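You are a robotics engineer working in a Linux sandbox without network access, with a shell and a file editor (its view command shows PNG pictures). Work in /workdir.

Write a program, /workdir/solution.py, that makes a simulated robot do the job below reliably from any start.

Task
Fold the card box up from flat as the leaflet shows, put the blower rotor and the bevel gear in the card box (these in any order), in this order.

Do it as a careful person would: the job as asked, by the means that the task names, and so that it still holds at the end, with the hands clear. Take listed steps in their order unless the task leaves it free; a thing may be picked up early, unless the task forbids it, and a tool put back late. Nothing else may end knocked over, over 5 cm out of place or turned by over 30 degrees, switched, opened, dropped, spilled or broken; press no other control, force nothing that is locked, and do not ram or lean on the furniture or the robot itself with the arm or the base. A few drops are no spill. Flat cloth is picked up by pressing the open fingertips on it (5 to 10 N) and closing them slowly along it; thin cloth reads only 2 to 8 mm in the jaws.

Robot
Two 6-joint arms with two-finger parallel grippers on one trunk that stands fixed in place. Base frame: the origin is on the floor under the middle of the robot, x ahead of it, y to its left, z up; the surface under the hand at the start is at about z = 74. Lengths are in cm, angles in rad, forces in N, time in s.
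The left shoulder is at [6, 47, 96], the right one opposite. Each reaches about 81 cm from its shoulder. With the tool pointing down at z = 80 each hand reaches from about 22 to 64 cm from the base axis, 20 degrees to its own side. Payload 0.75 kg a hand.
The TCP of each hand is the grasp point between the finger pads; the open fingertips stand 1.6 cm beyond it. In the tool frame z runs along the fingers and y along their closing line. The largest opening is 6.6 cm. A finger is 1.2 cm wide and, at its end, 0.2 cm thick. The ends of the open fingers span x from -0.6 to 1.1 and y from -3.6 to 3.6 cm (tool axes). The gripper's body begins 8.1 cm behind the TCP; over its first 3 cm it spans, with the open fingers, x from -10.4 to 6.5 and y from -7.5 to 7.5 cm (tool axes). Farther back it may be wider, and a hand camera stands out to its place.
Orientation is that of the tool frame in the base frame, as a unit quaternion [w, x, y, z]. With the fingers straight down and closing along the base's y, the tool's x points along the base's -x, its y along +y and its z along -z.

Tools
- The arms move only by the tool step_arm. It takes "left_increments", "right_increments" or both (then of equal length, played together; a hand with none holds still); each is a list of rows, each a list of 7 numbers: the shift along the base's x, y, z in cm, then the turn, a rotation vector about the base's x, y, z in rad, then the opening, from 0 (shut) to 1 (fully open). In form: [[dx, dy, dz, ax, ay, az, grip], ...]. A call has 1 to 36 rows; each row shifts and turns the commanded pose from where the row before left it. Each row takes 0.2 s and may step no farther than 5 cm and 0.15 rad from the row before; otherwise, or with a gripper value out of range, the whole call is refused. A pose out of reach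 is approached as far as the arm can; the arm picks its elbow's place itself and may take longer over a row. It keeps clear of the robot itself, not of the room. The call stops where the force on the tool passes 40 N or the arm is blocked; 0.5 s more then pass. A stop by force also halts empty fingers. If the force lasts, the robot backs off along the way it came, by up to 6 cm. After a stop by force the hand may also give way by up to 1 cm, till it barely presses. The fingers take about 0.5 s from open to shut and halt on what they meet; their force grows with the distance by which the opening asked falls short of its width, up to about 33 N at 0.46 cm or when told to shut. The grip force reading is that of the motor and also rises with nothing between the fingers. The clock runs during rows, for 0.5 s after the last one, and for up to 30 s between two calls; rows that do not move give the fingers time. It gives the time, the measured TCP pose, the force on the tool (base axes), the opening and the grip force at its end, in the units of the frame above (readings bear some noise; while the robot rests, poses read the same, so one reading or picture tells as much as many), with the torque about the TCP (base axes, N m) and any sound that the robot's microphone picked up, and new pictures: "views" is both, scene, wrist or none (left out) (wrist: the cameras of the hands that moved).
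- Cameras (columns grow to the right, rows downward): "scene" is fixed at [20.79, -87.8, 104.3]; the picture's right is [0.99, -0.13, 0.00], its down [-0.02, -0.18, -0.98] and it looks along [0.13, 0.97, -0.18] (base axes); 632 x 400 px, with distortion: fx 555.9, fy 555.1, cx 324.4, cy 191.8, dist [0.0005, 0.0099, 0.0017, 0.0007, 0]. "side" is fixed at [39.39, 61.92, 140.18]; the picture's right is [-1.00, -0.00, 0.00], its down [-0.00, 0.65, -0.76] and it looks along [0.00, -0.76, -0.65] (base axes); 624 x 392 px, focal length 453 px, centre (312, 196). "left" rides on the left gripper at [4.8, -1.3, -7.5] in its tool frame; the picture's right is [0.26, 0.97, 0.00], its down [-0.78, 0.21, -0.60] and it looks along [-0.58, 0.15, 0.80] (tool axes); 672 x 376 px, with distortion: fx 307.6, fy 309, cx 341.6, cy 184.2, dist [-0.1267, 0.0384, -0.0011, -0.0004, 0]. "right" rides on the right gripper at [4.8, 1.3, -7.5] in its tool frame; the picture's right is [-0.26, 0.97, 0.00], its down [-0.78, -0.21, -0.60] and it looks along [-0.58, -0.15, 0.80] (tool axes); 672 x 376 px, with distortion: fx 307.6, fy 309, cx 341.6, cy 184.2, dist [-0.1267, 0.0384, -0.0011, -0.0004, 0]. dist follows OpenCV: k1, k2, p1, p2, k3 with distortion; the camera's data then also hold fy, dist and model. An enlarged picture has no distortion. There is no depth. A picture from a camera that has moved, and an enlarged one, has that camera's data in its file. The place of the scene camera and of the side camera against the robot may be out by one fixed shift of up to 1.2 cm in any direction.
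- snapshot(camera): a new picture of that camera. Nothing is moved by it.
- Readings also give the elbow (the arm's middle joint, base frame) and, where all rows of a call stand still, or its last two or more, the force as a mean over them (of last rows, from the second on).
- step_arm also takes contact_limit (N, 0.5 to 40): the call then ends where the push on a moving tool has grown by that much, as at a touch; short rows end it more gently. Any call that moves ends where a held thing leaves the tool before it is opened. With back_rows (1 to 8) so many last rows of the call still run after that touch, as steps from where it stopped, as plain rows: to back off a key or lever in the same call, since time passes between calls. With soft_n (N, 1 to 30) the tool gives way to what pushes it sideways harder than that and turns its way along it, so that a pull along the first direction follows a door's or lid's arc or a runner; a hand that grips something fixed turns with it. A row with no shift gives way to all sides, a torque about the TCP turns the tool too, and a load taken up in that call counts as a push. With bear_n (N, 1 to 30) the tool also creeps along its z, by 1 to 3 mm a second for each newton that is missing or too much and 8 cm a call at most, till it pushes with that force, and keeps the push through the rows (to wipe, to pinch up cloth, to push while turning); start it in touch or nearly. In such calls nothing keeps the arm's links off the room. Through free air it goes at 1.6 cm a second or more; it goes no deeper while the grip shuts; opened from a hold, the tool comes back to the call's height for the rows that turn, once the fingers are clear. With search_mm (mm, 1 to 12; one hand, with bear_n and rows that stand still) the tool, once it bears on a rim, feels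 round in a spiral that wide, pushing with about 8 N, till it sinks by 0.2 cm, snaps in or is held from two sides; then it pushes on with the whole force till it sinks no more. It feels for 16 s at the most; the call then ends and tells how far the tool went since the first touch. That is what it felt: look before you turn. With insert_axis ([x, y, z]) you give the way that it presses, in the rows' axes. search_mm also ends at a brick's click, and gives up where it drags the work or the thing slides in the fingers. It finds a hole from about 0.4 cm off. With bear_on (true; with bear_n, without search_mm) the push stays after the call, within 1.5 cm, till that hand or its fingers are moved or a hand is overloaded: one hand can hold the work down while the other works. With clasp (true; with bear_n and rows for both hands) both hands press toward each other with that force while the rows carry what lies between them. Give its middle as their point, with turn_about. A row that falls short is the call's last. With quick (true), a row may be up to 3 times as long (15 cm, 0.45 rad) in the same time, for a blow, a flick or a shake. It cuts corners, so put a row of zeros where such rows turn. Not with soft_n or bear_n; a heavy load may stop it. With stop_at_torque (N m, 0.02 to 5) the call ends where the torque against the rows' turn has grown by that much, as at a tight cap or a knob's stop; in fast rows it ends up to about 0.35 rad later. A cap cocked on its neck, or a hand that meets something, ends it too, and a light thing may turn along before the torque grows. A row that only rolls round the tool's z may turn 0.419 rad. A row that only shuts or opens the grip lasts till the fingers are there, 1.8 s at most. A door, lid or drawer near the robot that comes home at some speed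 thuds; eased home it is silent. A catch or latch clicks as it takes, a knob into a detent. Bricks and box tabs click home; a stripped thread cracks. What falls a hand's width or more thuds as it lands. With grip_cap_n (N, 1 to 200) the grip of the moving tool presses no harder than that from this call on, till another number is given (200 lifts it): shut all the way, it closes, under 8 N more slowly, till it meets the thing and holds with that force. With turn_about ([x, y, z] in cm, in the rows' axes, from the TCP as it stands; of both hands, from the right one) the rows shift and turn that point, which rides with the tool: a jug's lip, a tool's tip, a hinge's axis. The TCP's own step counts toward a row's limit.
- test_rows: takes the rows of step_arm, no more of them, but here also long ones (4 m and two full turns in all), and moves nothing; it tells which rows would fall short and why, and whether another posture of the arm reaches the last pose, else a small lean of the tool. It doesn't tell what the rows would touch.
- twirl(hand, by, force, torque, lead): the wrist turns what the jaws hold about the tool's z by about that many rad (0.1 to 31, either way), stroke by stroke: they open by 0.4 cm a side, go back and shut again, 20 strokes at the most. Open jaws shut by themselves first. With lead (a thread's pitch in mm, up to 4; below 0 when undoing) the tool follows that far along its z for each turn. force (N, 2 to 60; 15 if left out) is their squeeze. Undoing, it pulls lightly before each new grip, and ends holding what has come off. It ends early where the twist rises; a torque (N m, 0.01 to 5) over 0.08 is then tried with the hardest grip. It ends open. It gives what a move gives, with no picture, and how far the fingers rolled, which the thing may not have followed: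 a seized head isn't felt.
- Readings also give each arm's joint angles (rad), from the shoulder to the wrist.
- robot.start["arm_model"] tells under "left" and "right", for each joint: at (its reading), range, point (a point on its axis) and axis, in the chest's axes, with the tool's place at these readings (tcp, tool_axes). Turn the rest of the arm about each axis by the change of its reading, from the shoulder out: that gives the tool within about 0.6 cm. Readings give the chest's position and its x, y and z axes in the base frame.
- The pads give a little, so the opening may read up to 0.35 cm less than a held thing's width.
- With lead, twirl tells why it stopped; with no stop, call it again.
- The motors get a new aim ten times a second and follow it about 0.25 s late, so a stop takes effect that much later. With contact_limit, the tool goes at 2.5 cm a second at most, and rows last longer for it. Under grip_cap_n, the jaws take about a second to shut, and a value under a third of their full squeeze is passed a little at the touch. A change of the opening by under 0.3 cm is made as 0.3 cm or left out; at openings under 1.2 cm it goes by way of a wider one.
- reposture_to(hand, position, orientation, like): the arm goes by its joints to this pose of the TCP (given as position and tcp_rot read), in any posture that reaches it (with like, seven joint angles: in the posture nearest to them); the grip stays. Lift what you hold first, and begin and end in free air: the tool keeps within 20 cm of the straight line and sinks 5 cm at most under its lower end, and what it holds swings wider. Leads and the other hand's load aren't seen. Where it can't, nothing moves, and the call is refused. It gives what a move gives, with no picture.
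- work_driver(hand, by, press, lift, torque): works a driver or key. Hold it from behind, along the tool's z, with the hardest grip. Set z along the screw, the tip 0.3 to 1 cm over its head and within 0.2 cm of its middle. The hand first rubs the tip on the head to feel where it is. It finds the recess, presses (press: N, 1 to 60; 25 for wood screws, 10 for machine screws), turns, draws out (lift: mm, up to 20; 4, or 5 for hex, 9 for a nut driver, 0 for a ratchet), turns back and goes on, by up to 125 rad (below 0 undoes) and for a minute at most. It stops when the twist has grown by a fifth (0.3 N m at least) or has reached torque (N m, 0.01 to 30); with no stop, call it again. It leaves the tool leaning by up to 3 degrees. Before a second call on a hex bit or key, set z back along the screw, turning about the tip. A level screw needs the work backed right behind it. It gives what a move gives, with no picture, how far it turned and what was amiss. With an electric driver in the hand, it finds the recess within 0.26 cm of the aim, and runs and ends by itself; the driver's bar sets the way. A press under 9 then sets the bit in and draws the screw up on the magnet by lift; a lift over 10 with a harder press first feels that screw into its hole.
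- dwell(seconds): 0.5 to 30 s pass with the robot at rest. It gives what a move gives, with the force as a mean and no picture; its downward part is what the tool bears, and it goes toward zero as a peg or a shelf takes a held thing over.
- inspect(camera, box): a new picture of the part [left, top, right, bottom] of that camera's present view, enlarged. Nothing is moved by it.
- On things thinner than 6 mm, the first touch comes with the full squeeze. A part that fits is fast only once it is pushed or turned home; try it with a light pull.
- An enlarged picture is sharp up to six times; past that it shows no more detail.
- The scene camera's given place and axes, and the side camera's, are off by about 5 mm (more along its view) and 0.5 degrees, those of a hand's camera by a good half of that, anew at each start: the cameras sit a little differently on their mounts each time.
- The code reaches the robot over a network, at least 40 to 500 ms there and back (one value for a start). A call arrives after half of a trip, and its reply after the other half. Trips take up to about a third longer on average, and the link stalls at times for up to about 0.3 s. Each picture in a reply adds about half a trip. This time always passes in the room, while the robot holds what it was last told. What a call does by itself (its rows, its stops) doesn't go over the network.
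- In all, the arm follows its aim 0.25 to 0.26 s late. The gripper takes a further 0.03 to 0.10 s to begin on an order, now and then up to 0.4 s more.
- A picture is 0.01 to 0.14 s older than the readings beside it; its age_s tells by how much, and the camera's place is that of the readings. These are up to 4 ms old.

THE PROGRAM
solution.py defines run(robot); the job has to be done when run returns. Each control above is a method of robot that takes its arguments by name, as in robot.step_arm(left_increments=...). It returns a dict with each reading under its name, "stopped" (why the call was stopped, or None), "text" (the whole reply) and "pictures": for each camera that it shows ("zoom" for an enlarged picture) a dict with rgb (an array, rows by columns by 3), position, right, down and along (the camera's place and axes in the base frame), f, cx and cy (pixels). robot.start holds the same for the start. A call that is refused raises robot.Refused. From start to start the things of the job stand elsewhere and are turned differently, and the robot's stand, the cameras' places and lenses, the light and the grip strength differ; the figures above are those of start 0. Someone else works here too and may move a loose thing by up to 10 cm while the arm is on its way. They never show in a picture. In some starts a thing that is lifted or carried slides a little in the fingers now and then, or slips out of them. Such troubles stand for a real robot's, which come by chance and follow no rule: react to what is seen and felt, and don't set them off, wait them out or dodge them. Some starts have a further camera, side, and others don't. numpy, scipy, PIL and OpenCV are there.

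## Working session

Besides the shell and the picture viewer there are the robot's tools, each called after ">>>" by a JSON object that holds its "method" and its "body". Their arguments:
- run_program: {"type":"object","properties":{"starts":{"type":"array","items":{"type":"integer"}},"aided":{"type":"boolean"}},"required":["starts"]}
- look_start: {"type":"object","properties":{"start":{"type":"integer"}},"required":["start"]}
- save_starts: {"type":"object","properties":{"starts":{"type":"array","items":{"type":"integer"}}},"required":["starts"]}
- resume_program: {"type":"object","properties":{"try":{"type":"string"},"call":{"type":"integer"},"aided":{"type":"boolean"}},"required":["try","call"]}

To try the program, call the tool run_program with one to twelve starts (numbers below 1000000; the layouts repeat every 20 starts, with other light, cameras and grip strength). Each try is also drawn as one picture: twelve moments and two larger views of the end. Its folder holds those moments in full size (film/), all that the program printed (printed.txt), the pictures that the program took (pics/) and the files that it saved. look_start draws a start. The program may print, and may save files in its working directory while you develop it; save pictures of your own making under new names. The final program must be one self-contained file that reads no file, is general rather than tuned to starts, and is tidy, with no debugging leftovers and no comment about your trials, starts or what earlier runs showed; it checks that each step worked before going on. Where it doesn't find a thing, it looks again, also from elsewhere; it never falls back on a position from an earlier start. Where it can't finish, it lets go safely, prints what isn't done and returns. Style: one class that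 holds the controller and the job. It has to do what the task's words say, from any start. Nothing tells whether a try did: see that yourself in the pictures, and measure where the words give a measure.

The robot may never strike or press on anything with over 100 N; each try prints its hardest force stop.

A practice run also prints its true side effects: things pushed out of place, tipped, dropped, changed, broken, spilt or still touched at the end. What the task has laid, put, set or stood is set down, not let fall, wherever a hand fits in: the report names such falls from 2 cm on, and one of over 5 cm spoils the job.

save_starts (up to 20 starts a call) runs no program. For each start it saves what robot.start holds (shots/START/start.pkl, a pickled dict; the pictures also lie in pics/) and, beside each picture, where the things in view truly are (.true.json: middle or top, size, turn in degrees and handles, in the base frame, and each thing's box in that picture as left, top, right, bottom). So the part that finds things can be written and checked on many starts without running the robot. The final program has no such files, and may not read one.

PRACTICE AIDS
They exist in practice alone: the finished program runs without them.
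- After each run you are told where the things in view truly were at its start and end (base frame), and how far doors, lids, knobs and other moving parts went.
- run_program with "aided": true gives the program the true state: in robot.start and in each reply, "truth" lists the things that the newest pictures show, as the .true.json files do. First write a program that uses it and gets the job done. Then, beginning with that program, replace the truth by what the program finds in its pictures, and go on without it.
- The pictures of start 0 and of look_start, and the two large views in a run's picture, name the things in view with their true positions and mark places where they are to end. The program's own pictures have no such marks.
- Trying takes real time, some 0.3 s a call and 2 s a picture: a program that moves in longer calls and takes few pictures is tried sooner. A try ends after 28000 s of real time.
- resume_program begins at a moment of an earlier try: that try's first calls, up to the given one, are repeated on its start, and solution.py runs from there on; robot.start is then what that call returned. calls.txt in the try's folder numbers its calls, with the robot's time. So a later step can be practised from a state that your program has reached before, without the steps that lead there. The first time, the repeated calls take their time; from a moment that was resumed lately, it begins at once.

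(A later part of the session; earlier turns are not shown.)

```bash
cd /workdir; ls; wc -l vis.py ctl.py job.py job_old1.py dbg.py; cat mk.sh last.sh; cat vis.py
```

```text
__pycache__
cal.py
cal2.py
cal3.py
cat.py
ctl.py
ctl_old.py
dbg.py
draw.py
e1.py
e10.py
e11.py
e12.py
e13.py
e14.py
e15.py
e16.py
e17.py
e18.py
e19.py
e2.py
e20.py
e21.py
e22.py
e23.py
e3.py
e4.py
e5.py
e6.py
e7.py
e8.py
e9.py
fing.py
job.py
job_old1.py
kin.py
last.sh
lay.py
lib.py
mk.sh
mont.py
off.py
pics
rect.py
runs
shots
solution.py
start0
t1.py
t2.py
t3.py
t4.py
t5.py
v
vis.py
  291 vis.py
  201 ctl.py
  155 job.py
  200 job_old1.py
   66 dbg.py
  913 total
#!/bin/bash
cd /workdir; cat vis.py ctl.py dbg.py $@ > solution.py
if [ -n "$R" ]; then python3 - >> solution.py <<P
import base64,zlib,glob,sys,pickle
n,name="$R".split(':'); f=glob.glob(f'runs/{int(n):03d}_*/state_{name}.pkl')[0]; b=open(f,'rb').read()
print("\nSTATE=%r"%base64.b64encode(zlib.compress(b))); print(f.split('/')[1],'call',pickle.loads(b)[1],file=sys.stderr)
P
fi
python3 -m py_compile solution.py; date
#!/bin/bash
# last.sh [cols] [scale] [picture numbers...]
cd /workdir; date; d=${D:-$(ls -d runs/* | tail -1)}; echo $d; cat $d/log.txt | cut -c1-220 | tail -${N:-90}
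python3 - $d $@ <<'P'
import sys,glob,cv2,numpy as np
from draw import sheet
d=sys.argv[1]; n=int(sys.argv[2]) if len(sys.argv)>2 else 2; sc=float(sys.argv[3]) if len(sys.argv)>3 else 1
fs=sorted(glob.glob(d+'/fit*.jpg'))
if len(sys.argv)>4: fs=[f for f in fs if int(f[-7:-4]) in map(int,sys.argv[4:])]
ims=[cv2.putText(cv2.imread(f),f[-7:-4],(3,20),0,.7,(255,255,0),2) for f in fs[-12:]]
sheet(ims or [np.zeros((9,9,3),np.uint8)],n,scale=sc)
P
import itertools
import math
import re

import cv2
import numpy as np
from scipy.ndimage import map_coordinates
from scipy.spatial.transform import Rotation

TABLE = 74.0
HALF_CARD = 0.15
TIP = np.array([0.37, 0.0, 1.6])
OPEN = 6.6
HANDS = ("left", "right")
EX, EY, EZ = np.eye(3)


def turn(axis, degrees):
    return Rotation.from_rotvec(np.multiply(axis, math.radians(degrees))).as_matrix()


def rotvec(matrix):
    return Rotation.from_matrix(matrix).as_rotvec()


def from_rotvec(vector):
    return Rotation.from_rotvec(vector).as_matrix()


def from_quaternion(q):
    return Rotation.from_quat([q[1], q[2], q[3], q[0]]).as_matrix()


def unit(v):
    v = np.asarray(v, float)
    return v / np.maximum(np.linalg.norm(v, axis=-1, keepdims=True), 1e-9)


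# ---- The blank. Its frame: x across, y along, z up from the table. ----

def wall(side):
    return 1 + (side > 0)


def ear(side, end):
    return 3 + 2 * (side > 0) + (end > 0)


def outer(end):
    return 7 + 3 * (end > 0)


def build_panels():
    """Each panel: parent, hinge point, hinge axis, convex outline, which edges are cut."""
    panels = [None] * 13

    def add(index, parent, pivot, axis, outline, cut, sx=1, sy=1):
        points = np.array([(x * sx, y * sy, HALF_CARD) for x, y in outline])
        panels[index] = (parent, np.array([*pivot, HALF_CARD]), np.array(axis, float), points, cut)

    add(0, -1, (0, 0), EZ, [(-6.65, -10.8), (6.65, -10.8), (6.65, 10.8), (-6.65, 10.8)], ())
    for s in (-1, 1):
        add(wall(s), 0, (6.65 * s, 0), -s * EY, [(6.65, -10.5), (12.9, -10.5), (12.9, 10.5), (6.65, 10.5)], (1,), s)
        for e in (-1, 1):
            outline = [(6.95, 10.5), (12.72, 10.5), (12.45, 14.2), (11.15, 16.63), (7.3, 16.63), (6.95, 16.3)]
            add(ear(s, e), wall(s), (0, 10.5 * e), e * EX, outline, (1, 2, 3, 4, 5), s, e)
        strips = ((10.8, 17.1, 6.73, 6.73), (17.1, 17.8, 6.33, 6.3), (17.8, 23.77, 6.3, 6.02))
        for k, (near, far, w0, w1) in enumerate(strips):
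            add(outer(s) + k, outer(s) + k - 1 if k else 0, (0, near * s), s * EX,
                [(-w0, near), (w0, near), (w1, far), (-w1, far)], (1, 2, 3) if k == 2 else (1, 3), 1, s)
    return panels


PANELS = build_panels()
SLOTS = [np.array([3.47 * s, 10.155 * e]) for s in (-1, 1) for e in (-1, 1)]
SLOT_HALF = np.array([1.39, 0.225])


def build_outline():
    """Bounding planes of every panel, and points spread along all their edges."""
    planes, rim = [], []
    for index, (_, _, _, points, cut) in enumerate(PANELS):
        rows = [(*EZ, 2 * HALF_CARD, 1), (*-EZ, 0, 1)]
        for k, (a, b) in enumerate(zip(points, np.roll(points, -1, 0))):
            along = unit(b - a)
            out = np.cross(along, EZ)
            out *= np.sign(out @ (a - points.mean(0)))
            rows.append((*out, out @ a + (0 if k in cut else 0.1), 2 if k in cut else 1))
            count = int(np.linalg.norm(b - a) / 0.55)
            for t in (np.arange(count) + 0.5) / max(count, 1):
                p = a + (b - a) * t
                if not (abs(p[1]) > 23.7 and 1.9 < abs(p[0]) < 5):
                    rim += [(index, *(p + face * HALF_CARD * EZ), *along) for face in (-1, 1)]
        planes.append(np.array(rows))
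    for slot in SLOTS:
        for s in (-1, 1):
            rim += [(0, slot[0] + x, slot[1] + s * SLOT_HALF[1], 2 * HALF_CARD, *EX) for x in (-0.9, -0.3, 0.3, 0.9)]
            rim.append((0, slot[0] + s * SLOT_HALF[0], slot[1], 2 * HALF_CARD, *EY))
    rim = np.array(rim)
    return planes, rim[:, 0].astype(int), rim[:, 1:4], rim[:, 4:]


PLANES, RIM_PANEL, RIM_POINT, RIM_ALONG = build_outline()
CARRIES = np.eye(13, dtype=bool)
for _child in range(1, 13):
    CARRIES[:, _child] |= CARRIES[:, PANELS[_child][0]]


def place_panels(box, angles):
    """Rotation and shift of each panel for a box pose (x, y, heading) and hinge angles, in degrees."""
    rotations, shifts = [turn(EZ, box[2])], [np.array([box[0], box[1], TABLE])]
    for (parent, pivot, axis, _, _), angle in zip(PANELS[1:], angles[1:]):
        r = turn(axis, angle)
        shifts.append(shifts[parent] + rotations[parent] @ (pivot - r @ pivot))
        rotations.append(rotations[parent] @ r)
    return np.array(rotations), np.array(shifts)


def cast(placed, eye, rays):
    """What each ray meets first (0 nothing, 1 a card face, 2 a cut edge), and how far along it."""
    label, depth = np.zeros(len(rays), int), np.full(len(rays), np.inf)
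    for index, (r, t, planes) in enumerate(zip(*placed, PLANES)):
        start, way = (eye - t) @ r, rays @ r
        slope = way @ planes[:, :3].T
        reach = (planes[:, 3] - planes[:, :3] @ start) / np.where(abs(slope) < 1e-9, 1e-9, slope)
        entries = np.where(slope < 0, reach, -np.inf)
        enter, leave = entries.max(1), np.where(slope >= 0, reach, np.inf).min(1)
        hit = (enter < leave) & (enter > 0) & (enter < depth)
        if index == 0:
            spot = (start + way * np.where(hit, enter, 0)[:, None])[:, :2]
            hit &= ~(abs(abs(spot) - SLOTS[-1]) < SLOT_HALF).all(1)
        label[hit], depth[hit] = planes[entries.argmax(1), 4][hit], enter[hit]
    return label, depth


# ---- Pictures ----

def finger_edges(opening):
    edges = []
    for s in (-1, 1):
        y = s * opening / 2
        edges += [((-0.12, y, 1.6), (0.86, y, 1.6)), ((-0.12, y, 1.6), (-1.27, y + 0.28 * s, -1.9)),
                  ((0.86, y + 0.08 * s, 1.6), (1.49, y + 1.31 * s, -1.4))]
    return np.array(edges)


def sample(image, points):
    return map_coordinates(image, [points[..., 1], points[..., 0]], order=1, mode="nearest")


class View:
    """An undistorted picture with its camera."""

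    def __init__(self, picture):
        self.K = np.array([[picture["f"], 0, picture["cx"]],
                           [0, picture.get("fy", picture["f"]), picture["cy"]], [0, 0, 1.0]])
        rgb = np.ascontiguousarray(picture["rgb"], np.uint8)
        if picture.get("dist") is not None:
            rgb = cv2.undistort(rgb, self.K, np.array(picture["dist"], float))
        self.rgb = cv2.GaussianBlur(rgb.astype(np.float32), (0, 0), 0.7)
        self.eye = np.array(picture["position"], float)
        u, _, vt = np.linalg.svd(np.c_[picture["right"], picture["down"], picture["along"]])
        self.axes = u @ vt
        self.pivot, self.hand = self.eye, None
        self.valid = np.zeros(rgb.shape[:2], np.uint8)
        self.valid[2:-2, 2:-2] = 1
        red, green, blue = self.rgb.transpose(2, 0, 1)
        self.warm = np.maximum(red - blue, 0)
        self.tint = (red - blue) / (red + blue + 12)
        self.light = self.rgb.mean(2)
        self.card = (self.tint > 0.19) & (red > 45) & (green > 0.62 * red) & (green < 0.95 * red)
        self.bare = (self.tint < 0.16) & (self.light > 50)

    def project(self, points):
        q = (points - self.eye) @ self.axes @ self.K.T
        return q[..., :2] / np.maximum(q[..., 2:], 1e-3)

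    def rays(self, pixels):
        return np.concatenate([pixels, np.ones_like(pixels[..., :1])], -1) @ (self.axes @ np.linalg.inv(self.K)).T

    def usable(self, pixels):
        u, v = np.round(np.clip(pixels, -1, 1e4)).astype(int).T
        height, width = self.valid.shape
        return self.valid[np.clip(v, 0, height - 1), np.clip(u, 0, width - 1)].T > 0

    def shift(self, offset, rotation):
        r = from_rotvec(rotation)
        self.eye, self.axes = self.pivot + offset + r @ (self.eye - self.pivot), r @ self.axes
        self.pivot = self.pivot + offset

    def mount(self, hand, position, rotation, eye, axes, opening):
        """Put the camera on a hand at this pose, and blank out that hand's fingers."""
        self.eye, self.axes = eye, axes
        for s in (-1, 1):
            corners = [(x, s * (opening / 2 + y), z) for x, y, z in
                       ((-0.2, 0, 1.65), (0.95, 0, 1.65), (0.95, 0.2, 1.65), (-2.2, 0.2, -4.5), (2.25, 0.2, -4.5),
                        (2.25, 2.75, -4.5), (1.6, 1.5, -1.4), (0, 4.5, -4.5), (-2.4, 0.2, -7), (1.5, 0.2, -7), (1, 5, -7))]
            hull = cv2.convexHull(np.int32(np.clip(self.project(np.array(corners)), -5000, 5000)))
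            cv2.fillConvexPoly(self.valid, hull, 0)
            cv2.polylines(self.valid, [hull], True, 0, 5)
        self.hand, self.pivot = hand, position + rotation @ TIP
        self.eye, self.axes = position + rotation @ eye, rotation @ axes


def find_mount(view, eye, axes, opening):
    """The hand camera's true place in the tool frame, from where the fingertips show."""
    light = cv2.GaussianBlur(np.minimum(view.rgb.max(2), 110), (0, 0), 0.7)
    grid = np.array(list(itertools.product(range(-6, 7), repeat=3)))
    for step in (0.12, 0.025):
        eyes = eye + grid * step
        q = (finger_edges(opening) - eyes[:, None, None]) @ axes @ view.K.T
        q = q[..., :2] / q[..., 2:]
        a, b = q[:, :, 0], q[:, :, 1]
        normal = unit((b - a)[..., ::-1] * [1, -1])
        middle = q.reshape(len(eyes), 2, 6, 2).mean(2).repeat(3, 1)
        normal = 1.2 * (normal * np.sign((((a + b) / 2 - middle) * normal).sum(-1, keepdims=True)))[:, :, None]
        points = a[:, :, None] + (b - a)[:, :, None] * np.linspace(0.1, 0.9, 8)[:, None]
        eye = eyes[(sample(light, points + normal) - sample(light, points - normal)).mean((1, 2)).argmax()]
    return eye


def match_edges(view, placed, radius):
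    """Pair the model's visible card borders with borders in the picture, up to `radius` pixels away."""
    r, t = placed[0][RIM_PANEL], placed[1][RIM_PANEL]
    points = np.einsum("nij,nj->ni", r, RIM_POINT) + t
    pixels = view.project(points)
    along = unit(view.project(points + 0.05 * np.einsum("nij,nj->ni", r, RIM_ALONG)) - pixels)
    keep = np.flatnonzero(view.usable(pixels) & ((points - view.eye) @ view.axes[:, 2] > 3))
    points, pixels, along = points[keep], pixels[keep], along[keep]
    normal = along[:, ::-1] * [1, -1]
    seen = cast(placed, view.eye, points - view.eye)[1] > 1 - 0.25 / np.linalg.norm(points - view.eye, axis=1)
    sides = np.array([cast(placed, view.eye, view.rays(pixels + d * normal))[0] == 1 for d in (-2, -0.4, 0.4, 1.1, 2, -1.1)])
    ahead, behind = sides[[2, 3, 4]], sides[[1, 5, 0]]
    forward, backward = behind.all(0) & ~ahead[:2].any(0), ahead.all(0) & ~behind[:2].any(0)
    normal[backward] *= -1
    chosen = seen & (forward | backward)
    keep, points, pixels, along, normal = keep[chosen], points[chosen], pixels[chosen], along[chosen], normal[chosen]
    steps = np.arange(-radius - 3, radius + 3.1, 0.5)
    line = pixels[:, None] + normal[:, None] * steps[:, None]
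    warm, tint = (sum(sample(image, line + k * along[:, None]) for k in (-2, 0, 2)) / 3 for image in (view.warm, view.tint))
    inside, beyond = (warm[:, 2:-10] + warm[:, 4:-8]) / 2, (warm[:, 8:-4] + warm[:, 9:-3]) / 2
    usable = view.usable(line)
    strength = (inside - beyond) / (inside + beyond + 15) * (tint[:, 2:-10] > 0.18) * usable[:, :-12] * usable[:, 12:]
    steps = steps[6:-6]
    slope = (warm[:, 5:-7] - warm[:, 7:-5]) / (inside + beyond + 15)
    score = np.where(strength > 0.12, np.minimum(strength, 0.3) + slope, 0) * np.exp(-0.5 * (steps / radius) ** 2)
    best = score.argmax(1) if len(score) else np.zeros(0, int)
    found = score[np.arange(len(best)), best] > 0
    return RIM_PANEL[keep], points, normal, steps[best], found


def fit_box(views, box, angles, box_sd, angle_sd, view_sd, radii=(16, 10, 6, 4, 3)):
    """Refine box pose, hinge angles and camera poses from the card's borders. The views are shifted in place.

    Returns the pose, the angles, the angles' uncertainty, the share of borders that fit and their number.
    """
    box, angles = np.array(box, float), np.array(angles, float)
    sd = np.concatenate([box_sd, angle_sd[1:], *view_sd]).astype(float)
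    moved = np.zeros(len(sd))
    for radius in radii:
        placed = place_panels(box, angles)
        jacobians, errors, expected = [], [], 0
        for k, view in enumerate(views):
            panel, points, normal, error, found = match_edges(view, placed, radius)
            expected += len(found)
            panel, points, normal, error = panel[found], points[found], normal[found], error[found]
            pixels = view.project(points)
            pull = np.stack([((view.project(points + 0.01 * e) - pixels) * normal).sum(1) / 0.01 for e in np.eye(3)], 1)
            jacobian = np.zeros((len(points), len(sd)))
            jacobian[:, :2] = pull[:, :2]
            for j, (_, pivot, axis, _, _) in enumerate(PANELS):
                lever = points - (placed[0][j] @ pivot + placed[1][j])
                jacobian[:, 2 + j] = np.cross(lever, pull) @ (placed[0][j] @ axis) * CARRIES[j, panel] * math.radians(1)
            jacobian[:, 15 + 6 * k:21 + 6 * k] = -np.c_[pull, np.cross(points - view.pivot, pull) * math.radians(1)]
            jacobians.append(jacobian * sd)
            errors.append(error)
        jacobian, error = np.vstack(jacobians), np.concatenate(errors)
        step = np.zeros(len(sd))
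        for scale in (radius, radius / 2, radius / 3.5, radius / 3.5):
            weight = 1 / (1 + ((error - jacobian @ step) / scale) ** 2) ** 2 / (3 + radius / 2)
            normal_matrix = jacobian.T @ (jacobian * weight[:, None]) + np.eye(len(sd))
            step = np.linalg.solve(normal_matrix, jacobian.T @ (weight * error) - moved)
        moved += step
        change = step * sd
        box += change[:3]
        angles[1:] += change[3:15]
        for k, view in enumerate(views):
            view.shift(change[15 + 6 * k:18 + 6 * k], np.radians(change[18 + 6 * k:21 + 6 * k]))
    good = int((abs(error - jacobian @ step) < 1.5).sum())
    spread = np.sqrt(np.diag(np.linalg.inv(normal_matrix))) * sd
    return box, angles, spread[2:15], good / max(expected, 1), good
```

```bash
cd /workdir; cat ctl.py; cat dbg.py
```

```text
DOWN = np.diag([-1.0, 1.0, -1.0])
JOINTS = [0, 1, 3, 4, 5, 6]
PLAY = np.array([4.5, 11.0, 8.5, 2.5, 2.5, 5.5]) * 1e-3
SAG = np.array([0, 0.62, 0, 0.5, 0.4, 0]) * 1e-3
GIVE = 1 / np.array([6500, 28000, 16000, 2500, 2500, 1300])
MOST_LEAD = np.array([1.1, 1.1, 1.1, 0.022, 0.022, 0.022])


class Trouble(Exception):
    """A step did not work."""


class Control:
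    def __init__(self, robot):
        self.robot = robot
        self.reading = robot.start
        self.aim, self.grip, self.offset, self.twist, self.camera, self.doubt = {}, {}, {}, {}, {}, {}
        self.push, self.sense, self.ahead = {}, {}, {}
        self.home = {hand: self.joints(hand) for hand in HANDS}
        self.box, self.angles = np.zeros(3), np.zeros(13)
        for hand, side in zip(HANDS, (-1, 1)):
            self.aim[hand] = self.read(hand)
            self.grip[hand], self.push[hand], self.sense[hand] = 1.0, np.zeros(3), np.zeros(6)
            self.ahead[hand] = self.lead(hand, self.joints(hand))
            self.offset[hand], self.twist[hand], self.doubt[hand] = np.zeros(3), np.eye(3), (0, 0, 0.5, 4, 4, 4)
            view = View(robot.start["pictures"][hand])
            axes = self.read(hand)[1].T @ view.axes
            self.camera[hand] = find_mount(view, np.array([4.8, 1.3 * side, -7.5]), axes, self.opening(hand)), axes

    def note(self, *words):
        pass

    # ---- Where things are ----

    def read(self, hand):
        return np.array(self.reading[hand + "_position"], float), from_quaternion(self.reading[hand + "_tcp_rot"])

    def corrected(self, hand, pose):
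        return pose[0] + pose[1] @ TIP + self.offset[hand], self.twist[hand] @ pose[1]

    def pose(self, hand):
        """The point between the fingertips and the tool's axes, as they truly are."""
        return self.corrected(hand, self.read(hand))

    def target(self, hand):
        """The same for the pose that the hand was last sent to."""
        return self.corrected(hand, self.aim[hand])

    def opening(self, hand):
        return float(self.reading[hand + "_opening"])

    def force(self, hand):
        return np.array(self.reading[hand + "_ft_force"], float)

    def frame(self):
        return turn(EZ, self.box[2])

    def world(self, point):
        return self.frame() @ np.asarray(point, float) + [self.box[0], self.box[1], TABLE]

    def local(self, point):
        return self.frame().T @ (point - [self.box[0], self.box[1], TABLE])

    # ---- Moving ----

    def joints(self, hand):
        return np.array(self.reading[hand + "_joint angles"], float)[JOINTS]

    def chain(self, hand, joints):
        """The TCP, the tool's axes and the Jacobian at these joint angles."""
        model = self.robot.start["arm_model"][hand]
        rotation, shift = np.array(self.reading["chest axes"]).T, np.array(self.reading["chest position"], float)
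        points, axes = [], []
        for k, angle in zip(JOINTS, joints):
            point, axis = np.array(model["point"][k]), unit(model["axis"][k])
            points.append(rotation @ point + shift)
            axes.append(rotation @ axis)
            r = from_rotvec(axis * (angle - model["at"][k]))
            shift, rotation = shift + rotation @ (point - r @ point), rotation @ r
        position = rotation @ model["tcp"] + shift
        return position, rotation @ np.transpose(model["tool_axes"]), np.c_[np.cross(axes, position - points), axes].T

    def solve(self, hand, joints, position, axes, rounds=2):
        for _ in range(rounds):
            now, now_axes, jacobian = self.chain(hand, joints)
            weighted = jacobian * [[1], [1], [1], [20], [20], [20]]
            miss = np.r_[position - now, 20 * rotvec(axes @ now_axes.T)]
            joints = joints + np.clip(np.linalg.solve(weighted.T @ weighted + 0.5 * np.eye(6), weighted.T @ miss), -0.4, 0.4)
        return joints

    def reaches(self, hand, point, axes, margin=0.04):
        """Whether the arm can take this pose with its joints inside their ranges and the elbow still bent."""
        axes = self.twist[hand].T @ axes
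        position = point - self.offset[hand] - axes @ TIP
        joints = self.home[hand]
        start, start_axes, _ = self.chain(hand, joints)
        swing = rotvec(axes @ start_axes.T)
        for t in np.linspace(1 / 8, 1, 8):
            joints = self.solve(hand, joints, start + (position - start) * t, from_rotvec(swing * t) @ start_axes, 3)
        low, high = np.array(self.robot.start["arm_model"][hand]["range"])[JOINTS].T
        return (np.linalg.norm(self.chain(hand, joints)[0] - position) < 0.1
                and (joints > low + margin).all() and (joints < high - margin).all())

    def lead(self, hand, joints):
        """How far the command must lie from a pose, given the joints' friction and sag and the wanted push."""
        position, axes, jacobian = self.chain(hand, joints)
        load = jacobian.T @ np.r_[self.push[hand], np.cross(axes @ TIP, self.push[hand])]
        ahead, ahead_axes, _ = self.chain(hand, joints + PLAY * self.sense[hand] + SAG * jacobian[2] + GIVE * load)
        return np.r_[ahead - position, rotvec(ahead_axes @ axes.T)]

    def rows(self, hand, path):
        """Command rows that take a hand along a list of (TCP, tool axes, grip, push)."""
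        position, axes = self.aim[hand]
        joints = self.solve(hand, self.joints(hand), position, axes)
        rows = []
        for next_position, next_axes, self.grip[hand], self.push[hand] in path:
            before, joints = joints, self.solve(hand, joints, next_position, next_axes)
            self.sense[hand] = np.clip(self.sense[hand] + (joints - before) / 0.0015, -1, 1)
            lead = self.ahead[hand] + np.clip(self.lead(hand, joints) - self.ahead[hand], -MOST_LEAD, MOST_LEAD)
            swing = from_rotvec(lead[3:]) @ next_axes @ axes.T @ from_rotvec(-self.ahead[hand][3:])
            shift = next_position - position + lead[:3] - self.ahead[hand][:3]
            rows.append([*map(float, shift), *map(float, rotvec(swing)), self.grip[hand]])
            position, axes, self.ahead[hand] = next_position, next_axes, lead
        self.aim[hand] = position, axes
        return rows

    def move(self, speed=3.0, spin=0.11, rebase=True, **ways):
        """Send hands through lists of (fingertip point, tool axes, grip, push); None or nothing keeps what was."""
        options = {k: ways.pop(k) for k in list(ways) if k not in HANDS}
        paths = {hand: [] for hand in ways}
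        state = {hand: (*self.target(hand), self.grip[hand], self.push[hand]) for hand in ways}
        for leg in range(max(map(len, ways.values()))):
            goals = {hand: [old if new is None else new for old, new in itertools.zip_longest(state[hand], way[min(leg, len(way) - 1)])]
                     for hand, way in ways.items()}
            swings = {hand: rotvec(goals[hand][1] @ state[hand][1].T) for hand in ways}
            count = max(math.ceil(max(np.linalg.norm(goals[hand][0] - state[hand][0]) / speed, np.linalg.norm(swings[hand]) / spin,
                                      np.linalg.norm(goals[hand][3] - state[hand][3]) / 6, 1)) for hand in ways)
            for hand, t in itertools.product(ways, np.arange(1, count + 1) / count):
                (point, axes, _, push), goal = state[hand], goals[hand]
                axes = self.twist[hand].T @ from_rotvec(swings[hand] * t) @ axes
                position = point + (goal[0] - point) * t - self.offset[hand] - axes @ TIP
                paths[hand].append((position, axes, float(np.clip(goal[2], 0, 1)), push + (goal[3] - push) * t))
            state = goals
        for first in range(0, max(map(len, paths.values())), 36):
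            rows = {hand + "_increments": self.rows(hand, path[first:first + 36]) for hand, path in paths.items()}
            self.reading = self.robot.step_arm(**rows, **options)
            self.heard(self.reading)
            if self.reading["stopped"]:
                for hand in HANDS:
                    self.push[hand], self.aim[hand] = np.zeros(3), self.read(hand)
                    self.ahead[hand] = self.lead(hand, self.joints(hand))
                raise Trouble("a move was stopped")
        if rebase:
            for hand in ways:
                self.aim[hand] = self.read(hand)
        if max(map(float, re.findall(r"short by ([0-9.]+) cm", self.reading["text"])), default=0) > 1:
            raise Trouble("a pose was out of reach")

    def heard(self, reply):
        pass

    def go(self, hand, point=None, axes=None, grip=None, push=None, **options):
        return self.move(**{hand: [(point, axes, grip, push)]}, **options)

    def nudge(self, hand, shift, **options):
        return self.go(hand, self.target(hand)[0] + shift, **options)

    def settle(self, hand, point, axes, tolerance=0.15, tries=3):
        """Go to a pose in free air, and correct what is left."""
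        for _ in range(tries):
            now, now_axes = self.pose(hand)
            if np.linalg.norm(point - now) < tolerance and np.linalg.norm(rotvec(axes @ now_axes.T)) < 0.01:
                return
            self.go(hand, point, axes)

    # ---- Looking ----

    def hand_view(self, hand, picture=None):
        view = View(picture or self.robot.snapshot(camera=hand)["pictures"][hand])
        point, axes = self.pose(hand)
        view.mount(hand, point - axes @ TIP, axes, *self.camera[hand], self.opening(hand))
        return view

    def look(self, hand, box_sd=(0.5, 0.5, 2), loose=None):
        """Update the box's pose, the loose hinges' angles and the hand's own error from its camera."""
        self.offset[hand] = self.offset[hand] / 2
        view = self.hand_view(hand)
        point, axes = view.pivot.copy(), view.axes.copy()
        angle_sd = np.zeros(13)
        for hinge, sd in (loose or {}).items():
            angle_sd[hinge] = sd
        self.before_fit(view, box_sd, angle_sd)
        self.box, self.angles, spread, share, count = fit_box(
            [view], self.box, self.angles, box_sd, angle_sd, [self.doubt[hand]], (40, 30, 20, 14, 10, 6, 4, 3))
        self.offset[hand] = self.offset[hand] + view.pivot - point
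        self.twist[hand] = view.axes @ axes.T @ self.twist[hand]
        self.doubt[hand] = (0, 0, 0.25, 1, 1, 0.5)
        self.after_fit(view, share, count)
        return share, count


import pickle, traceback
np.set_printoptions(precision=2,suppress=True,linewidth=200)
_log=open('log.txt','w')
def log(*a):
    _log.write(' '.join(('%.2f'%b if isinstance(b,float) else str(b)) for b in a)+'\n'); _log.flush()
NAMES=['card box','front wall','back wall','right front ear','left front ear','right back ear','left back ear','right outer wall','right wall top','right inner wall','left outer wall','left wall top','left inner wall']
SHORT='b F B rf lf rb lb Ro Rt Ri Lo Lt Li'.split()
def overlay(view,box,angles,radius=3):
    im=np.clip(255*(view.rgb[:,:,::-1]/255.)**.7,0,255).astype(np.uint8).copy()
    panel,points,normal,err,found=match_edges(view,place_panels(box,angles),radius)
    for p,e,f in zip(view.project(points),err,found):
        cv2.circle(im,tuple(np.int32(p*8)),8,(0,200,0) if f and abs(e)<1.5 else (0,255,255) if f else (0,0,255),-1,cv2.LINE_AA,3)
    return im
class Dbg(Control):
    def __init__(s,robot):
        s.T={}; s.n=0; s.heard(robot.start); Control.__init__(s,robot)
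    def heard(s,r):
        for t in r.get('truth') or []: s.T[t['name'].replace('card box ','')]=t
        odd=[l for l in r['text'].split('\n') if l and not l.startswith(('time_s','left_','right_','chest','left joints','right joints','stops so far')) and 'it has an f' not in l]
        if odd and r is not getattr(getattr(s,'robot',None),'start',r): log('  #',odd)
    def note(s,*w): log(*w)
    def tbox(s): b=s.T['card box']; return np.array([*b['centre'][:2],b['yaw']+90])
    def tang(s): return np.array([0]+[s.T[n]['now'] if n in s.T else np.nan for n in NAMES[1:]])
    def cheat(s,box=True):
        if box: s.box=s.tbox()
        a=s.tang(); s.angles=np.where(np.isnan(a),s.angles,a)
    def ang(s):
        if not s.T: return ''
        return ' '.join(f'{n}{a:.0f}' for n,a in zip(SHORT,s.tang()) if abs(a)>=.5)+f" box{s.tbox()} t{s.T['card box']['tilt']}"
    def show(s,h,tag=''):
        p,R=s.pose(h); z=s.frame().T@R[:,2]
        log(tag,f"t{s.reading['time_s']:.0f}",h[0],s.local(p),'lean %.1f %.1f'%tuple(np.degrees(np.arctan2(-z[:2],-z[2]))),'F',(s.frame().T@s.force(h)).round(),'op %.1f/%.0f'%(s.opening(h),s.reading[h+'_grasp_force']),'|',s.ang())
    def before_fit(s,view,box_sd,angle_sd):
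        s.n+=1
        pickle.dump(dict(K=view.K,eye=view.eye,axes=view.axes,pivot=view.pivot,hand=view.hand,rgb=view.rgb.astype(np.uint8),valid=view.valid,box=s.box,angles=s.angles,box_sd=box_sd,angle_sd=angle_sd,truth=(s.tbox(),s.tang()) if s.T else None),open(f'look{s.n:03d}.pkl','wb'))
    def after_fit(s,view,share,count):
        h=view.hand
        log(f' look{s.n}',h[0],'%.2f'%share,count,'box',s.box,'d',s.offset[h],'w',np.degrees(rotvec(s.twist[h])).round(1),' '.join(f'{n}{a:.0f}' for n,a in zip(SHORT,s.angles) if abs(a)>=.5))
        cv2.imwrite(f'fit{s.n:03d}.jpg',overlay(view,s.box,s.angles))
    def zoom(s,cam,p,r=12):
        c=s.robot.start['pictures'].get(cam) or CAMS[cam]
        d=np.array(p)-c['position']; z=d@c['along']; u=c['cx']+c['f']*(d@c['right'])/z; v=c['cy']+c['f']*(d@c['down'])/z
        H,W=c['rgb'].shape[:2]; h=min(c['f']*r/z,H/2-1); w=h*W/H; u=np.clip(u,w,W-w); v=np.clip(v,h,H-h)
        q=s.robot.inspect(camera=cam,box=[int(u-w),int(v-h),int(u+w),int(v+h)]); s.heard(q); s.n+=1
        cv2.imwrite(f'fit{s.n:03d}.jpg',np.clip(255*(q['pictures']['zoom']['rgb'][:,:,::-1]/255.)**.7,0,255).astype(np.uint8))
    def hz(s,h,box=(150,60,560,290)):
        q=s.robot.inspect(camera=h,box=list(box)); s.heard(q); s.n+=1
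        cv2.imwrite(f'fit{s.n:03d}.jpg',np.clip(255*(q['pictures']['zoom']['rgb'][:,:,::-1]/255.)**.6,0,255).astype(np.uint8))
    def mark(s,name):
        d={k:v for k,v in s.__dict__.items() if k!='robot'}; d['reading']={k:v for k,v in s.reading.items() if k!='pictures'}
        pickle.dump((d,s.robot.calls,{k:v for k,v in s.robot.start.items() if k!='pictures'},{c:{k:(v if k!='rgb' else np.zeros(v.shape[:2]+(0,))) for k,v in p.items()} for c,p in s.robot.start['pictures'].items()}),open(f'state_{name}.pkl','wb')); log('MARK',name,'call',s.robot.calls)
class Counted:
    def __init__(s,robot): s.r=robot; s.calls=0; s.start=robot.start; s.Refused=robot.Refused
    def __getattr__(s,n):
        def f(**k): s.calls+=1; return getattr(s.r,n)(**k)
        return f
def begin(cls,robot):
    if 'STATE' not in globals(): return cls(robot)
    import base64,zlib
    d,robot.calls,start,pics=pickle.loads(zlib.decompress(base64.b64decode(STATE))); robot.start=dict(start,pictures=pics)
    x=cls.__new__(cls); x.__dict__.update(d); x.robot=robot; x.n=0; return x
def run(robot):
    try: run_(Counted(robot))
    except Exception: log(traceback.format_exc()[-700:])
```

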